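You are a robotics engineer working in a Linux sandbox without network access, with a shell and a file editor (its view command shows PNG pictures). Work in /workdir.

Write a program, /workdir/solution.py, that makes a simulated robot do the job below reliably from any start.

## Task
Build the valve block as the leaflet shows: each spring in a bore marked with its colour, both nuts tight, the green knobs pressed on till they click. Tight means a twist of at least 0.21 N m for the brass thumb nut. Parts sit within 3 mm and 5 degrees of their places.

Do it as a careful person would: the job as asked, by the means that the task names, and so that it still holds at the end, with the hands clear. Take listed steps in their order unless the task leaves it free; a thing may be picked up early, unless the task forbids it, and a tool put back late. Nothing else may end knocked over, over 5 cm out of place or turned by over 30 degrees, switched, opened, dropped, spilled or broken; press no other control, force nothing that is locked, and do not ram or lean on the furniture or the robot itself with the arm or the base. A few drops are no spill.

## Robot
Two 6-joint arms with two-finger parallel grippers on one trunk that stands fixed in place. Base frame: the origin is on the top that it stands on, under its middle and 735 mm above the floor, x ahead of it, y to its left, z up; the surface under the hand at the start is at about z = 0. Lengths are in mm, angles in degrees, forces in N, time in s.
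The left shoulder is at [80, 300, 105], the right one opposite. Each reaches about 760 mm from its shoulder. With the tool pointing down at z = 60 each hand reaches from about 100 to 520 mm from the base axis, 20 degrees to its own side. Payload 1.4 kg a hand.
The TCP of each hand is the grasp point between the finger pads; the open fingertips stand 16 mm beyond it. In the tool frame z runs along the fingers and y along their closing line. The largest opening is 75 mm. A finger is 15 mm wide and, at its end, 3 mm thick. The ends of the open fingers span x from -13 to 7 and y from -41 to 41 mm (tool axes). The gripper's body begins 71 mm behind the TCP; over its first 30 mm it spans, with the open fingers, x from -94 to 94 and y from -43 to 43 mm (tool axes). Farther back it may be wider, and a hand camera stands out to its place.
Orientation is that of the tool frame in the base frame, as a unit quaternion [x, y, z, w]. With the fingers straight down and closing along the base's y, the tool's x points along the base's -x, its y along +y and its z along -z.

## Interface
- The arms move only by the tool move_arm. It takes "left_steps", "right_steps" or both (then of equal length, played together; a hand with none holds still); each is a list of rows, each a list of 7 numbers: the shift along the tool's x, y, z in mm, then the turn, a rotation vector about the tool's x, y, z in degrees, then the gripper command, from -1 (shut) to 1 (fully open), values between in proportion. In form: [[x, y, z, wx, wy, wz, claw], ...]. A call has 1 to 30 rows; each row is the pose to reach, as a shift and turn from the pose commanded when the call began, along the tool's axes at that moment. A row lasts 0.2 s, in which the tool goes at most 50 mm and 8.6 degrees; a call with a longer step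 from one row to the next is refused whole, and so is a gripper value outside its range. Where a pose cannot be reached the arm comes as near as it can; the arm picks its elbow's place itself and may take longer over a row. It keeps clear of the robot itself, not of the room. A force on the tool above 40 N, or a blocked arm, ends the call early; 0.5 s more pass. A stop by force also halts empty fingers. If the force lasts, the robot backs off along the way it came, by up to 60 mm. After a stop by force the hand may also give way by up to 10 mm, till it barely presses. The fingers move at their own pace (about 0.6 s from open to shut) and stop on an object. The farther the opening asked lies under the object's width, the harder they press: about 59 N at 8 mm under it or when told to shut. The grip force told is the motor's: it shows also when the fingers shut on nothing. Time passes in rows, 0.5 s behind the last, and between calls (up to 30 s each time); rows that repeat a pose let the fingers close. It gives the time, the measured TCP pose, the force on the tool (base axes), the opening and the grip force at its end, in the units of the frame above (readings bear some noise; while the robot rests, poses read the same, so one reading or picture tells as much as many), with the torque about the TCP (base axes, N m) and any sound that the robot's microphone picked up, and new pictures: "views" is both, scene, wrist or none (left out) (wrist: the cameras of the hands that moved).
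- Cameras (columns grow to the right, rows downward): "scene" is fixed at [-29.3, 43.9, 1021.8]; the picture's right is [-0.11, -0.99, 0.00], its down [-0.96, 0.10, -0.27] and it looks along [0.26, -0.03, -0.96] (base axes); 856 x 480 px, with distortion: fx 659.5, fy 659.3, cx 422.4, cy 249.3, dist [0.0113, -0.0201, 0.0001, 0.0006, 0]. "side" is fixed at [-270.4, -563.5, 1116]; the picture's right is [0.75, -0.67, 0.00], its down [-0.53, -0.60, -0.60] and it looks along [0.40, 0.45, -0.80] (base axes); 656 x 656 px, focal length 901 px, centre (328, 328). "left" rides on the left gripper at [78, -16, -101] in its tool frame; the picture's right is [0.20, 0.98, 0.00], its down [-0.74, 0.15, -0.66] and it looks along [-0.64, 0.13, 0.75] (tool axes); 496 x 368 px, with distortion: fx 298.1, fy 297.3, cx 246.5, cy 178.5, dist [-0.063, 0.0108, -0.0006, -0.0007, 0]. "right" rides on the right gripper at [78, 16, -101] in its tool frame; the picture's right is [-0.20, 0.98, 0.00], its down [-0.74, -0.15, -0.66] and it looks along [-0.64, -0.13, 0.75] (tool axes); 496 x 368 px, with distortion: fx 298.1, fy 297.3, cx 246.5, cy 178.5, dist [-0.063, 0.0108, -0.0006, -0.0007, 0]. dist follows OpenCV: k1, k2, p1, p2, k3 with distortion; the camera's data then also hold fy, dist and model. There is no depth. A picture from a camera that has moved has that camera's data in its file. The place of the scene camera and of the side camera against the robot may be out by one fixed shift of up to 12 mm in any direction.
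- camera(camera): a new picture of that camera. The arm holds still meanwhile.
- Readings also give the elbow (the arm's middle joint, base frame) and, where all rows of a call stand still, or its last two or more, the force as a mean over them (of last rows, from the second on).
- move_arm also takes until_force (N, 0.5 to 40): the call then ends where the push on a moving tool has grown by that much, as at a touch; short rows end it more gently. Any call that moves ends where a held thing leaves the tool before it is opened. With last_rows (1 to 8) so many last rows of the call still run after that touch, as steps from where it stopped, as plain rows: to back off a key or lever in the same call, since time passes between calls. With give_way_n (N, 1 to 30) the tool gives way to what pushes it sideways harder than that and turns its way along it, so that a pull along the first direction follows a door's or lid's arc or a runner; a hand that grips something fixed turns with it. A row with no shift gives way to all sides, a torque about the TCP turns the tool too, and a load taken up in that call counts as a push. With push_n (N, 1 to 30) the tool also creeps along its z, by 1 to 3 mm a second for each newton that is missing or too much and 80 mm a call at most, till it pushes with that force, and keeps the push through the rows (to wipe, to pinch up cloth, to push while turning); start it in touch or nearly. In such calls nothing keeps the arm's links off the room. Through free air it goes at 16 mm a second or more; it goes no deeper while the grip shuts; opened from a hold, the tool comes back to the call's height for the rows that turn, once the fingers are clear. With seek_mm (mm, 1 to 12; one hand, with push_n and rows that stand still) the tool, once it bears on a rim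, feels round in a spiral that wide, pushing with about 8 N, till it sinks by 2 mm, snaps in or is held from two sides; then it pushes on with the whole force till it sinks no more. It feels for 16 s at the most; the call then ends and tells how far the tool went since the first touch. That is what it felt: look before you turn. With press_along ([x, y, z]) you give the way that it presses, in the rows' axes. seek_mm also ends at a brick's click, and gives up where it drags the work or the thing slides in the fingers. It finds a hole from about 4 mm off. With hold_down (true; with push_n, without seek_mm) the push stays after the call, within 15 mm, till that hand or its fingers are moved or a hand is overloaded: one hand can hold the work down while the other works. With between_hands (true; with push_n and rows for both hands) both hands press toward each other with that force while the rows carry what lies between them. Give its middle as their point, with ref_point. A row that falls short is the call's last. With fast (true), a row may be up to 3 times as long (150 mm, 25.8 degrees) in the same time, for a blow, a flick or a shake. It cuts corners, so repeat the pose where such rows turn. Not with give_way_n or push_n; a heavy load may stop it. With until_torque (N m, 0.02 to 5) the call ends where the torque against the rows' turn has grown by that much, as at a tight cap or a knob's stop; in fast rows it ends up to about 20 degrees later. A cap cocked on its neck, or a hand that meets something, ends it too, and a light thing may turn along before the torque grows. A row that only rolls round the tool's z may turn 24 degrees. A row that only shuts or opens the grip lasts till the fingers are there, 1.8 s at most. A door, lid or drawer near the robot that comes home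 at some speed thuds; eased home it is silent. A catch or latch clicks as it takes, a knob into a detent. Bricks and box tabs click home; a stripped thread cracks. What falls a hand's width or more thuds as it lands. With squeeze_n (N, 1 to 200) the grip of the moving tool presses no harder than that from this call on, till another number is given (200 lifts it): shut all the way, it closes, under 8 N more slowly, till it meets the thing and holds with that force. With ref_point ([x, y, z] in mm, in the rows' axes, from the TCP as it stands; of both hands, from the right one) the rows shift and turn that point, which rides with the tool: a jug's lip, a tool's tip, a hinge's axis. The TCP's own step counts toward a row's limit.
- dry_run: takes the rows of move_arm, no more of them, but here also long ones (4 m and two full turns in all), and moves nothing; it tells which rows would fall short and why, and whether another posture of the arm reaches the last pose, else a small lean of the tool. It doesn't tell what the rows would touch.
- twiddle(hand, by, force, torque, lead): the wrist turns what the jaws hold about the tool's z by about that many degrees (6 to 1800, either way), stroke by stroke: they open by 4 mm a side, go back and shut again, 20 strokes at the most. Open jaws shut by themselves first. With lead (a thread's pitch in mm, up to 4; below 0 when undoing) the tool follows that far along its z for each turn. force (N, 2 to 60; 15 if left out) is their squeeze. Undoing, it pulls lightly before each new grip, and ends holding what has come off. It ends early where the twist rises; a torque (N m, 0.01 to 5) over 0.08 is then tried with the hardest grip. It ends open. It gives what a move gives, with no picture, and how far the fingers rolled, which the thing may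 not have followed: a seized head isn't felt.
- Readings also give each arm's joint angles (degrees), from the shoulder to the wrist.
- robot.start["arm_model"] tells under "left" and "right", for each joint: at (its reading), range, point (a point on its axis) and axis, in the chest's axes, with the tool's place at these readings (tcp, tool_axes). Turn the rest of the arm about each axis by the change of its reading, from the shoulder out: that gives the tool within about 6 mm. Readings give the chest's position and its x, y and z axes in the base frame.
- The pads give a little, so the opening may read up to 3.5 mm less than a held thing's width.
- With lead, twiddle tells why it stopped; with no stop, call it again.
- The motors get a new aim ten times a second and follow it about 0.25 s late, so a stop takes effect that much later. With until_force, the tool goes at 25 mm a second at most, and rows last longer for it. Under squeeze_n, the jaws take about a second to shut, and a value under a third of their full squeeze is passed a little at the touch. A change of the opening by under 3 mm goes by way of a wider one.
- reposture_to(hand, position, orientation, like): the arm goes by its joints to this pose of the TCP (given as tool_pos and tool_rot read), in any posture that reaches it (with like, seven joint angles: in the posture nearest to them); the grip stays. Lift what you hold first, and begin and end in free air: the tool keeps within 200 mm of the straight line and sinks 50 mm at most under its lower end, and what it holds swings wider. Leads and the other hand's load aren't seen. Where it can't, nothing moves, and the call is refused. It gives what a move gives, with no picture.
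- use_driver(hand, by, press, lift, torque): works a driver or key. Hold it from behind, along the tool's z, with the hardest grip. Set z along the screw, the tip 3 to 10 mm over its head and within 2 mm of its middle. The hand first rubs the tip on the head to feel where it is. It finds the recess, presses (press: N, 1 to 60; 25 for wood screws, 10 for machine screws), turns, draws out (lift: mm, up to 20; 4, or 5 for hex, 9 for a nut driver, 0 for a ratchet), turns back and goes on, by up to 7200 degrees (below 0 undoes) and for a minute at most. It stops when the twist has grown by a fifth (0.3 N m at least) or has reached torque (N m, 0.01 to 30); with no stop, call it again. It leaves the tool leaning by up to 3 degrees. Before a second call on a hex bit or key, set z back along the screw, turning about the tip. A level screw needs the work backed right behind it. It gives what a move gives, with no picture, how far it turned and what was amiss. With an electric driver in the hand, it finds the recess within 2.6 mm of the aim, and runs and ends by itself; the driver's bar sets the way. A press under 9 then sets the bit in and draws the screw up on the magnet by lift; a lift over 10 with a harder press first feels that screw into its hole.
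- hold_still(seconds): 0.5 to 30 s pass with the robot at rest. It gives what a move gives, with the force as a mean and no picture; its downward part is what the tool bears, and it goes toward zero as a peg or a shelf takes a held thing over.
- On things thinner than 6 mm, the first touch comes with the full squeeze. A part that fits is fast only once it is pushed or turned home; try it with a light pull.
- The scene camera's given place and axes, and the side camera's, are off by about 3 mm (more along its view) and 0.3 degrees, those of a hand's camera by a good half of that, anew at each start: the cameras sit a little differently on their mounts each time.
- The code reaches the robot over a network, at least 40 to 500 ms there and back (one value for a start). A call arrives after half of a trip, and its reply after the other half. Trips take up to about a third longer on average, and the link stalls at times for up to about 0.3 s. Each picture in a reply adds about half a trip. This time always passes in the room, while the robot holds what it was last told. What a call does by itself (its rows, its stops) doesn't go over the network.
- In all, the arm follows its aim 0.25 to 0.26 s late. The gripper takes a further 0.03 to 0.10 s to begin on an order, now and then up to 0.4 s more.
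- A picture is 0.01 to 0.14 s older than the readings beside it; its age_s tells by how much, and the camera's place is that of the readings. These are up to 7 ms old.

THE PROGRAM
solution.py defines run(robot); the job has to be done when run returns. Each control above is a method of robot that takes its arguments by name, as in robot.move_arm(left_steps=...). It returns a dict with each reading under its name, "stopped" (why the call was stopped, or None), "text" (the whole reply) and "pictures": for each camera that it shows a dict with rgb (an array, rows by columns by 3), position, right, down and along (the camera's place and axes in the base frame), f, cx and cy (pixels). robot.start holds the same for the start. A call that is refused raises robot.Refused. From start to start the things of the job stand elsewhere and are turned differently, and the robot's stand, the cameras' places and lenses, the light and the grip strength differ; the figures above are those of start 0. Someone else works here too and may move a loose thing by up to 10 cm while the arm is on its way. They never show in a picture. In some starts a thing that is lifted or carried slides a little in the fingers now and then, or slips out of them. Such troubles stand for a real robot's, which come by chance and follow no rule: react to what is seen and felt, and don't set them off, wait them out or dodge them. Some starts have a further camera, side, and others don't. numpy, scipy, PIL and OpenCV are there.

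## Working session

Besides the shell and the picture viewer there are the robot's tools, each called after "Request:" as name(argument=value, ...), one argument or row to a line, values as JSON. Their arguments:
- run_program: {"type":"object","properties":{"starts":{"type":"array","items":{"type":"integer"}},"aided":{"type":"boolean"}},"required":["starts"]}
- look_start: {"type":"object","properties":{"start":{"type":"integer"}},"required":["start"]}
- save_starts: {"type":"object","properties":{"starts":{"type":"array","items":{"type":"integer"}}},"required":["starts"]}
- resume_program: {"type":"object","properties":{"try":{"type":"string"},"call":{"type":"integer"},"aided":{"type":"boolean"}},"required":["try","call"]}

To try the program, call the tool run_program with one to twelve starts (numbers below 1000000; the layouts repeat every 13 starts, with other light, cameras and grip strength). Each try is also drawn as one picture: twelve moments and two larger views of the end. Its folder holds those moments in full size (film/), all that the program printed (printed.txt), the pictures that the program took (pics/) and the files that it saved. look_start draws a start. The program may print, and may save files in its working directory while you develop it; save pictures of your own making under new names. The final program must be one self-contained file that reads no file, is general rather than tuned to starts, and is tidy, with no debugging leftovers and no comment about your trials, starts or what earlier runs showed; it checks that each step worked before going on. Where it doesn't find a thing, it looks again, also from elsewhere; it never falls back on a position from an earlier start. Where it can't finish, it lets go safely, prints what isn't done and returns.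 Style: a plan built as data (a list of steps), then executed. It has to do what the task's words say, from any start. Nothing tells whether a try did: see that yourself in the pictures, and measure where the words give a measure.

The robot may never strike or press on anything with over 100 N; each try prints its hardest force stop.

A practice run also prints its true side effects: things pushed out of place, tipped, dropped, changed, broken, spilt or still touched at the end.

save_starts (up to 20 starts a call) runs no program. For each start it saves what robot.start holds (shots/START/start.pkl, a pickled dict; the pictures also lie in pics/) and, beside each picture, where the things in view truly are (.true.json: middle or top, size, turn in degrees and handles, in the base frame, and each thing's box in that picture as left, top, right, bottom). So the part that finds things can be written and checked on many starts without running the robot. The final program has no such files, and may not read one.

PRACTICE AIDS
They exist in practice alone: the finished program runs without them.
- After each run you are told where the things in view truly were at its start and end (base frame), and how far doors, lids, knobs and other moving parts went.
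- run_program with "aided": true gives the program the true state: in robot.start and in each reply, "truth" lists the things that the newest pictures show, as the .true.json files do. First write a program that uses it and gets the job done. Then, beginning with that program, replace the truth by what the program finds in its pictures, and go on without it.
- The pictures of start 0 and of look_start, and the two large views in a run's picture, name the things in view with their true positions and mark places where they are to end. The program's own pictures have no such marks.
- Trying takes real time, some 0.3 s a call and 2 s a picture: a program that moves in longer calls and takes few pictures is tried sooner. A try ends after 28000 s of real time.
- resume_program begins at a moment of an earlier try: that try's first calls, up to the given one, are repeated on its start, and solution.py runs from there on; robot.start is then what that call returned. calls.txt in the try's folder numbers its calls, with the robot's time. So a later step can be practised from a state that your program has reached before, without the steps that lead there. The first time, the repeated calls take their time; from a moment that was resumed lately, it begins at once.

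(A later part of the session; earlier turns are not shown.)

View /workdir/v/a.png

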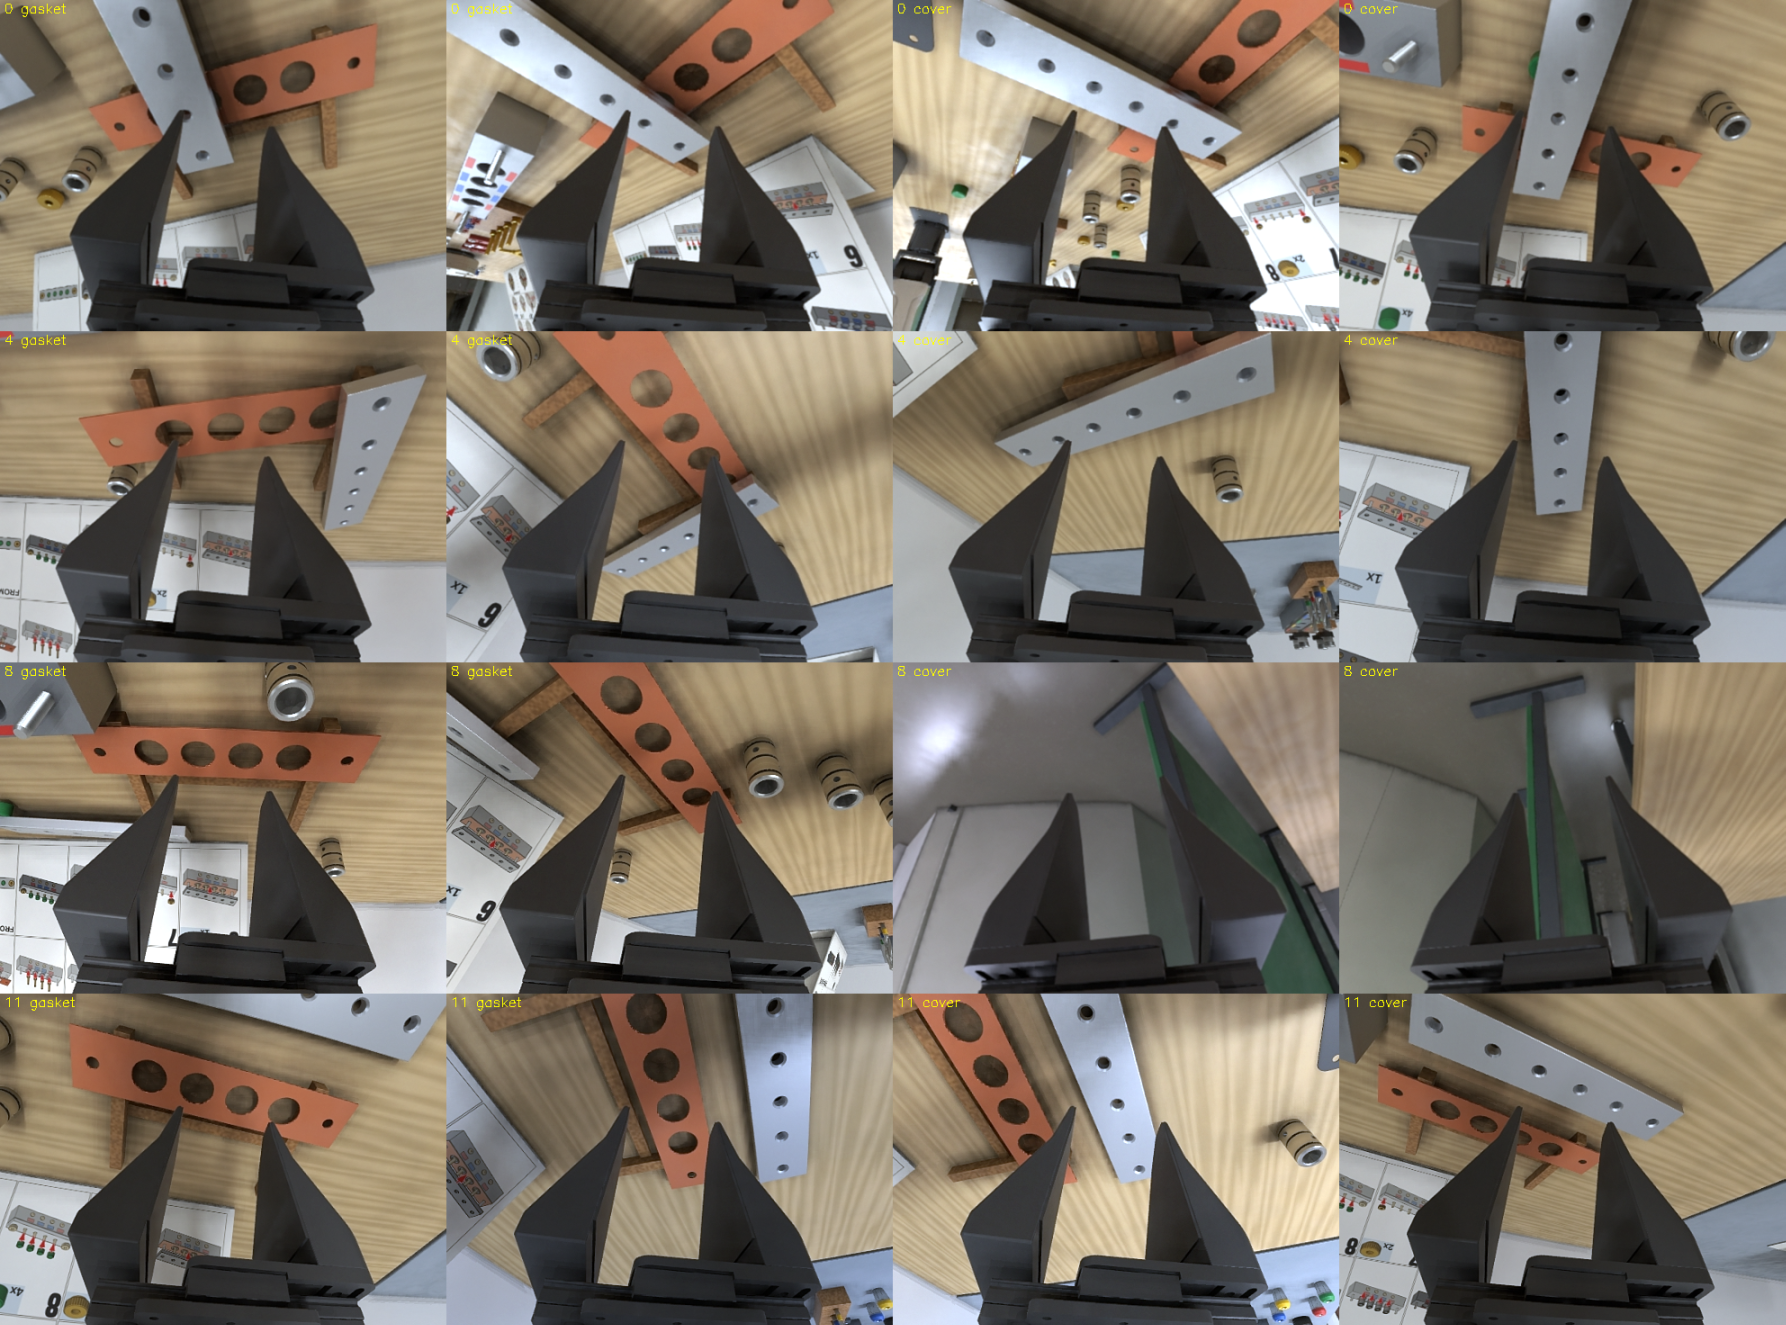

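```bash
cd /workdir && wc -l src/*.py exp/*.py dv.py && cat src/a_geom.py src/b_view.py
```

```text
  159 src/a_geom.py
  256 src/b_view.py
   98 src/c_space.py
  147 src/d_arm.py
   62 src/e_block.py
   61 src/f_calibrate.py
  135 src/g_search.py
   57 src/h_parts.py
  118 src/i_bench.py
   85 src/j_survey.py
   13 exp/dev.py
   39 exp/e1.py
   58 exp/e2.py
   17 exp/e3.py
   33 exp/e4.py
   67 dv.py
 1405 total
import math
import time

import cv2
import numpy as np
from scipy import ndimage
from scipy.spatial.transform import Rotation

HANDS = ("left", "right")
UP = np.array([0.0, 0.0, 1.0])
DOWN = np.diag([-1.0, 1.0, -1.0])


# ---------------------------------------------------------------- geometry

def rot(vec):
    return cv2.Rodrigues(np.asarray(vec, float))[0]


def rot_vec(R):
    return Rotation.from_matrix(R).as_rotvec()


def rot_x(a):
    c, s = math.cos(a), math.sin(a)
    return np.array([[1, 0, 0], [0, c, -s], [0, s, c]])


def rot_y(a):
    c, s = math.cos(a), math.sin(a)
    return np.array([[c, 0, s], [0, 1, 0], [-s, 0, c]])


def rot_z(a):
    c, s = math.cos(a), math.sin(a)
    return np.array([[c, -s, 0], [s, c, 0], [0, 0, 1]])


def frame(R=np.eye(3), p=(0, 0, 0)):
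    F = np.eye(4)
    F[:3, :3], F[:3, 3] = R, p
    return F


def shift(x=0.0, y=0.0, z=0.0):
    return frame(p=(x, y, z))


def inv(F):
    return frame(F[:3, :3].T, -F[:3, :3].T @ F[:3, 3])


def apply(F, points):
    return np.asarray(points, float) @ F[:3, :3].T + F[:3, 3]


def unit(v):
    return v / np.maximum(np.linalg.norm(v, axis=-1, keepdims=True), 1e-12)


def norm(v):
    return float(np.linalg.norm(v))


def wrap(a):
    return (a + math.pi) % (2 * math.pi) - math.pi


def nudge(F, x):
    """F moved by x[:3] and turned by x[3:] about its own origin, both in the outer axes."""
    return frame(rot(x[3:6]) @ F[:3, :3], F[:3, 3] + x[:3])


def gap(A, B):
    """The nudge that takes A to B."""
    return np.r_[B[:3, 3] - A[:3, 3], rot_vec(B[:3, :3] @ A[:3, :3].T)]


def yaw_of(F):
    return math.atan2(F[1, 0], F[0, 0])


def tilt_of(F):
    return math.acos(min(1.0, abs(F[2, 2])))


def tool_down(p, yaw, pitch=0.0):
    """The tool at p, its camera looking toward yaw, its fingers leaning that way by pitch."""
    return frame(rot_z(yaw) @ rot_y(-pitch) @ DOWN, p)


# ---------------------------------------------------------------- kinematics

SIDE = {"left": 1.0, "right": -1.0}
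UPPER_ARM, FOREARM, WRIST_DROP = 264.0, (245.0, 60.0), 74.0
WRIST_IN_TOOL = np.array([-44.0, 0.0, -166.25])
JOINT_LOW = np.radians([-148, -88, -88, -88, -88, -118])
JOINT_HIGH = np.radians([148, 118, 85, 88, 88, 118])


def arm_base(hand):
    return np.array([60.0, 300.0 * SIDE[hand], 105.0])


def read_joints(hand, angles):
    a, s = angles, SIDE[hand]
    return np.radians([-s * a[0], a[1], a[3] - 90, a[4] - 90, s * (a[5] - 90), s * a[6]]) + [0, 0, 0, math.pi / 2, 0, 0]


def chain(hand, q):
    """The tool's pose, and a point on each joint's axis with that axis."""
    R0 = rot_z(q[0])
    R1, R2, R3 = R0 @ rot_y(q[1]), R0 @ rot_y(q[1] + q[2]), R0 @ rot_y(q[1] + q[2] + q[3] - math.pi / 2)
    R4 = R3 @ rot_x(q[4])
    R5 = R4 @ rot_z(q[5]) @ DOWN
    p0 = arm_base(hand)
    p1 = p0 + 20.0 * R0[:, 0]
    p2 = p1 + UPPER_ARM * R1[:, 2]
    p3 = p2 + FOREARM[0] * R2[:, 0] + FOREARM[1] * R2[:, 2]
    p4 = p3 - WRIST_DROP * R3[:, 2]
    side = R0[:, 1]
    return (frame(R5, p4 - R5 @ WRIST_IN_TOOL), np.array([p0, p1, p2, p3, p4, p4]),
            np.array([UP, side, side, side, R3[:, 0], R4[:, 2]]))


def forward(hand, q):
    return chain(hand, q)[0]


def jacobian(hand, q):
    F, points, axes = chain(hand, q)
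    return np.hstack([np.cross(axes, F[:3, 3] - points), axes]).T


def inverse(hand, F):
    """Joint angles for a tool pose, elbow up, or None where the arm is too short."""
    w = apply(F, WRIST_IN_TOOL) - arm_base(hand)
    q0 = math.atan2(w[1], w[0])
    M = rot_z(-q0) @ F[:3, :3] @ DOWN
    q4 = math.asin(max(-1.0, min(1.0, -M[1, 2])))
    pitch, q5 = math.atan2(M[0, 2], M[2, 2]), math.atan2(M[1, 0], M[1, 1])
    r = math.hypot(w[0], w[1]) - 20.0 + WRIST_DROP * math.sin(pitch)
    z = w[2] + WRIST_DROP * math.cos(pitch)
    fore, d = math.hypot(*FOREARM), math.hypot(r, z)
    c = (d * d - UPPER_ARM ** 2 - fore ** 2) / (2 * UPPER_ARM * fore)
    if abs(c) > 0.995:
        return None
    bend = math.acos(c)
    q1 = math.atan2(r, z) - math.atan2(fore * math.sin(bend), UPPER_ARM + fore * c)
    q2 = bend - math.atan2(*FOREARM)
    return np.array([q0, q1, q2, pitch - q1 - q2 + math.pi / 2, q4, q5])


def joint_margin(q):
    return -1.0 if q is None else float(min((q - JOINT_LOW).min(), (JOINT_HIGH - q).min()))


def read_pose(reply, hand):
    return frame(Rotation.from_quat(reply[hand + "_tool_rot"]).as_matrix(), reply[hand + "_tool_pos"])
# ---------------------------------------------------------------- pictures

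class View:
    """A picture with its lens; pose is the camera's place in the base frame."""

    def __init__(self, picture, pose=None):
        self.rgb = np.asarray(picture["rgb"], np.float32)
        self.f = np.array([picture["f"], picture.get("fy", picture["f"])], float)
        self.c = np.array([picture["cx"], picture["cy"]], float)
        self.dist = np.array(picture.get("dist", np.zeros(5)), float)
        self.size = np.array(self.rgb.shape[1::-1])
        self.free = np.ones(self.rgb.shape[:2], np.float32)
        if pose is None:
            axes = np.array([picture["right"], picture["down"], picture["along"]], float).T
            pose = frame(Rotation.from_matrix(axes).as_matrix(), picture["position"])
        self.pose = pose
        self.cache = {}

    def pixels(self, P):
        """Pixels of points given in the camera's own frame."""
        z = np.maximum(P[..., 2], 1.0)
        x, y = np.clip(P[..., 0] / z, -1.6, 1.6), np.clip(P[..., 1] / z, -1.6, 1.6)
        k1, k2, p1, p2, k3 = self.dist
        r2 = x * x + y * y
        g = 1 + r2 * (k1 + r2 * (k2 + r2 * k3))
        u = x * g + 2 * p1 * x * y + p2 * (r2 + 2 * x * x)
        v = y * g + p1 * (r2 + 2 * y * y) + 2 * p2 * x * y
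        return np.stack([u, v], -1) * self.f + self.c

    def project(self, P):
        return self.pixels(apply(inv(self.pose), P))

    def own_rays(self, uv):
        K = np.array([[self.f[0], 0, self.c[0]], [0, self.f[1], self.c[1]], [0, 0, 1]])
        xy = cv2.undistortPoints(np.asarray(uv, float).reshape(-1, 1, 2), K, self.dist)[:, 0]
        return unit(np.c_[xy, np.ones(len(xy))]).reshape(np.shape(uv)[:-1] + (3,))

    def rays(self, uv):
        return self.own_rays(uv) @ self.pose[:3, :3].T

    def on_plane(self, uv, z):
        d, o = self.rays(uv), self.pose[:3, 3]
        return o + d * ((z - o[2]) / np.minimum(d[..., 2:], -1e-3))

    def sees(self, uv):
        return sample(self.free, uv, 0.0) > 0.99

    def balance(self, gain):
        """Evens out the colour cast by the grey gripper and the exposure by the bench's wood; where little wood
        shows, gain is kept. Gives the gain."""
        w, h = self.size
        grey = self.rgb[int(0.82 * h):, int(0.32 * w):int(0.68 * w)].reshape(-1, 3)
        grey = grey[grey[:, 1] >= np.median(grey[:, 1])].mean(0) + 0.1
        self.rgb = self.rgb * (grey[1] / grey).astype(np.float32)
        seen = self.rgb[::3, ::3][self.free[::3, ::3] > 0] + 1
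        wood = (np.abs(seen / seen[:, 1:2] - WOOD / WOOD[1]) < 0.06).all(1) & (seen[:, 1] > 60)
        if wood.mean() > 0.15:
            gain = float(WOOD[1] / np.median(seen[wood, 1]))
        self.rgb = self.rgb * gain
        return gain

    def channel(self, name):
        if name not in self.cache:
            self.cache[name] = CHANNELS[name](self).astype(np.float32)
        return self.cache[name]


def sample(image, uv, outside=None):
    uv = np.asarray(uv, np.float32)
    flat = uv.reshape(-1, 2)
    if not len(flat):
        return np.zeros(uv.shape[:-1] + image.shape[2:], np.float32)
    pad = -len(flat) % 512
    grid = np.vstack([flat, np.zeros((pad, 2), np.float32)]).reshape(-1, 512, 2)
    border = cv2.BORDER_REPLICATE if outside is None else cv2.BORDER_CONSTANT
    out = cv2.remap(image, grid, None, cv2.INTER_LINEAR, borderMode=border, borderValue=outside or 0.0)
    return out.reshape((-1,) + image.shape[2:])[:len(flat)].reshape(uv.shape[:-1] + image.shape[2:])


def _mix(view, weights):
    return view.rgb @ np.array(weights, np.float32)


def _share(view, weights):
    return _mix(view, weights) / (view.rgb.sum(2) + 20.0)


def _tinted(view, red, blue, green):
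    """1 where the ratios of red and of blue to green, and green itself, lie within these bounds."""
    r, g, b = cv2.split(cv2.GaussianBlur(view.rgb, (0, 0), 1.0))
    return (r > red[0] * g) & (r < red[1] * g) & (b > blue[0] * g) & (b < blue[1] * g) & (g > green[0]) & (g < green[1])


WOOD = np.array([161.5, 140.0, 106.0])
CHANNELS = {
    "light": lambda v: _mix(v, (0.33, 0.34, 0.33)),
    "red": lambda v: _mix(v, (1, -0.6, -0.4)),
    "green": lambda v: _mix(v, (-1, 1, 0)),
    "blue": lambda v: _mix(v, (-0.8, -0.2, 1)),
    "brass": lambda v: _mix(v, (-0.2, 1, -1)),
    "redness": lambda v: _share(v, (1, -1.5, 0.5)),
    "greenness": lambda v: _share(v, (-1, 1, 0)),
    "blueness": lambda v: np.minimum(_share(v, (-1, 0, 1)), _share(v, (0, -1.5, 1.5))),
    "brassness": lambda v: _share(v, (-0.25, 1.25, -1)) - 2 * np.maximum(_share(v, (-1, 1, 0)), 0),
    "warmth": lambda v: 300 * _share(v, (1, 0, -1)),
    "sheen": lambda v: 60 * np.log(v.rgb[..., 2] + 10),
    "wood": lambda v: _tinted(v, (1.09, 1.22), (0.68, 0.82), (35, 235)),
    "cork": lambda v: _tinted(v, (1.27, 1.62), (0.5, 0.76), (25, 200)),
    "orange": lambda v: _tinted(v, (1.62, 2.3), (0.55, 0.82), (30, 160)),
    "steel": lambda v: _tinted(v, (0.9, 1.07), (0.88, 1.15), (85, 500)),
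}


def blobs(mask, least, most=1e9):
    n, labels, stats, centres = cv2.connectedComponentsWithStats(mask.astype(np.uint8), connectivity=4)
    return [(centres[k], stats[k, 4], labels == k) for k in range(1, n) if least <= stats[k, 4] <= most]


# ---------------------------------------------------------------- fitting outlines to edges

DARK_LINE = 2


class Outline:
    """Points on a thing's edges: at, out (the way across the edge), face (normal of the face that must be
    turned to the camera), the channel to look in, and whether it rises (1) or falls (-1) going out, does
    either (0), or has a DARK_LINE there."""

    def __init__(self, parts=()):
        self.parts = list(parts)

    def add(self, at, out, channel, sign, face=UP, weight=1.0):
        at = np.asarray(at, float).reshape(-1, 3)
        self.parts.append((at, np.broadcast_to(out, at.shape), np.broadcast_to(face, at.shape), channel, sign, weight))
        return self

    def line(self, a, b, out, n, *args, **kwargs):
        t = (np.arange(n)[:, None] + 0.5) / n
        return self.add(np.array(a) * (1 - t) + np.array(b) * t, np.array(out, float), *args, **kwargs)

    def circle(self, centre, radius, n, *args, **kwargs):
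        return self.add(np.array(centre) + radius * ring(n), ring(n), *args, **kwargs)

    def cylinder(self, eye, low, high, radius, channel, sign=-1, ends=(True, True), weight=1.0):
        """The silhouette of a cylinder about the z axis, as seen from eye."""
        flat = eye * (1, 1, 0)
        toward, limit = unit(flat), radius / max(norm(flat), 1e-6)
        for s in (1, -1) if limit < 1 else ():
            out = limit * toward + s * math.sqrt(1 - limit ** 2) * np.cross(UP, toward)
            self.line(radius * out + low * UP, radius * out + high * UP, out, int((high - low) / 2.5) + 2, channel, sign,
                      unit(flat - radius * out), weight)
        around = ring(int(3 * radius) + 6)
        for z, way, wanted in zip((low, high), (-1, 1), ends):
            facing = (eye[2] - z) * way > 0
            rim = around[(around @ toward < limit) == facing]
            if wanted and len(rim):
                self.add(radius * rim + z * UP, rim, channel, sign, UP * np.sign(eye[2] - z), weight)
        return self

    def patch(self, centre, u, v, nu, nv, *args, **kwargs):
        c, u, v = (np.array(a, float) for a in (centre, u, v))
        for s in (1, -1):
            self.line(c + s * v - 0.88 * u, c + s * v + 0.88 * u, unit(s * v), nu, *args, **kwargs)
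            self.line(c + s * u - 0.7 * v, c + s * u + 0.7 * v, unit(s * u), nv, *args, **kwargs)
        return self


def ring(n):
    a = 2 * math.pi * (np.arange(n) + 0.5) / n
    return np.c_[np.cos(a), np.sin(a), np.zeros(n)]


def match_edges(view, outline, F, reach, least=3.0):
    """For the outline at F (camera frame): its points, and the edge found near each with normal and weight."""
    at, out, face = (np.vstack([p[k] for p in outline.parts]) for k in range(3))
    count = [len(p[0]) for p in outline.parts]
    names, sign, weight = (np.repeat([p[k] for p in outline.parts], count) for k in (3, 4, 5))
    P, R = apply(F, at), F[:3, :3]
    uv = view.pixels(P)
    along = view.pixels(P + 0.1 * np.cross(face, out) @ R.T) - uv
    normal = unit(along[:, ::-1] * (1, -1))
    normal *= np.sign(((view.pixels(P + 0.1 * out @ R.T) - uv) * normal).sum(1, keepdims=True))
    keep = ((face @ R.T * unit(P)).sum(1) < -0.12) & (P[:, 2] > 20)
    keep &= view.sees(uv + 2 * normal) & view.sees(uv - 2 * normal)
    at, uv, normal, names, sign, weight = (a[keep] for a in (at, uv, normal, names, sign, weight))
    steps = np.arange(-reach - 1.5, reach + 1.51, 0.5)
    line = uv[:, None] + steps[:, None] * normal[:, None]
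    side = 0.7 * normal[:, None, ::-1] * (1, -1)
    profile = np.zeros(line.shape[:2], np.float32)
    for name in set(names):
        m = names == name
        profile[m] = sum(sample(view.channel(name), line[m] + s * side[m]) for s in (-1, 0, 1)) / 3
    slope = (profile[:, 4:] - profile[:, :-4] + profile[:, 3:-1] - profile[:, 1:-3]) / 3
    groove = np.minimum(profile[:, 4:], profile[:, :-4]) - profile[:, 2:-2]
    groove = 2 * groove + (profile[:, 4:] + profile[:, :-4]) / 2 - profile[:, 2:-2]
    slope = np.select([sign[:, None] == 0, sign[:, None] == DARK_LINE], [np.abs(slope), groove], slope * sign[:, None])
    slope = slope * view.sees(line[:, 2:-2])
    steps = steps[2:-2]
    peak = (slope[:, 1:-1] >= slope[:, :-2]) & (slope[:, 1:-1] > slope[:, 2:])
    k = np.argmax(slope[:, 1:-1] * peak * (1 - 0.5 * (steps[1:-1] / reach) ** 2), 1) + 1
    i = np.arange(len(k))
    a, b, c = slope[i, k - 1], slope[i, k], slope[i, k + 1]
    offset = steps[k] + 0.25 * (a - c) / np.minimum(a - 2 * b + c, -1e-6)
    found = peak[i, k - 1] & (b > least)
    return at, uv + np.clip(offset, -reach, reach)[:, None] * normal, normal, weight * found * np.minimum(1.0, b / (3 * least))


class Fit:
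    """A fitted pose in the base frame, the share and count of seen points that lie on edges, and what the edges tell."""

    def __init__(self, pose, share, count, info):
        self.pose, self.share, self.count, self.info = pose, share, count, info


def fit_outline(views, outline, start, spread, reaches=(6, 4, 2.5, 2), prior=None, noise=0.8):
    """Moves the outline from start onto the edges in one or more pictures; spread is how far from the prior it may
    be (six standard deviations, or a covariance). outline may be a function of the camera's place in its frame."""
    views = views if isinstance(views, list) else [views]
    prior = start if prior is None else prior
    spread = np.asarray(spread, float)
    stiff = np.diag(spread ** -2.0) if spread.ndim == 1 else np.linalg.inv(spread)
    F = start
    for reach in reaches:
        shapes = [outline(apply(inv(F), view.pose[:3, 3])) if callable(outline) else outline for view in views]
        matches = [match_edges(view, shape, inv(view.pose) @ F, reach) for view, shape in zip(views, shapes)]
        weight = np.concatenate([m[3] for m in matches])
        if (weight > 0).sum() < 4:
            return Fit(F, 0.0, 0, np.zeros((6, 6)))
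        for scale in (0.6 * reach, 0.35 * reach, 0.25 * reach):
            miss, J = (np.concatenate(a) for a in zip(*[edge_misses(view, F, *m[:3]) for view, m in zip(views, matches)]))
            w = weight / (1 + (miss / scale) ** 2) ** 2 / noise ** 2
            info = J.T @ (J * w[:, None])
            F = nudge(F, np.linalg.solve(info + stiff, J.T @ (w * miss) - stiff @ gap(prior, F)))
    good = (weight > 0) & (np.abs(miss) < 0.8)
    return Fit(F, float(good.mean()), int(good.sum()), info)


def edge_misses(view, F, at, uv, normal):
    """How far each point lies from its edge, in pixels, and how that changes with a nudge of F."""
    to_camera, arm = inv(view.pose), at @ F[:3, :3].T
    P = apply(to_camera, arm + F[:3, 3])
    here = view.pixels(P)
    J = np.stack([((view.pixels(P + 0.01 * e) - here) * normal).sum(1) for e in to_camera[:3, :3].T], 1) / 0.01
    return ((uv - here) * normal).sum(1), np.hstack([J, np.cross(arm, J)])


def fit_points(view, points, uv, start, spread, weight=1.0):
    """The pose near start at which a thing's points fall on the pixels uv."""
    F, stiff = start, np.diag(np.asarray(spread, float) ** -2.0)
    for _ in range(3):
        arm = points @ F[:3, :3].T
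        here = view.project(arm + F[:3, 3])
        J = np.stack([view.project(arm + F[:3, 3] + 0.01 * e) - here for e in np.eye(3)], 2) / 0.01
        J = np.concatenate([J, np.cross(arm[:, None], J)], 2).reshape(-1, 6)
        F = nudge(F, np.linalg.solve(weight * J.T @ J + stiff, weight * J.T @ (uv - here).ravel() - stiff @ gap(start, F)))
    return F
```

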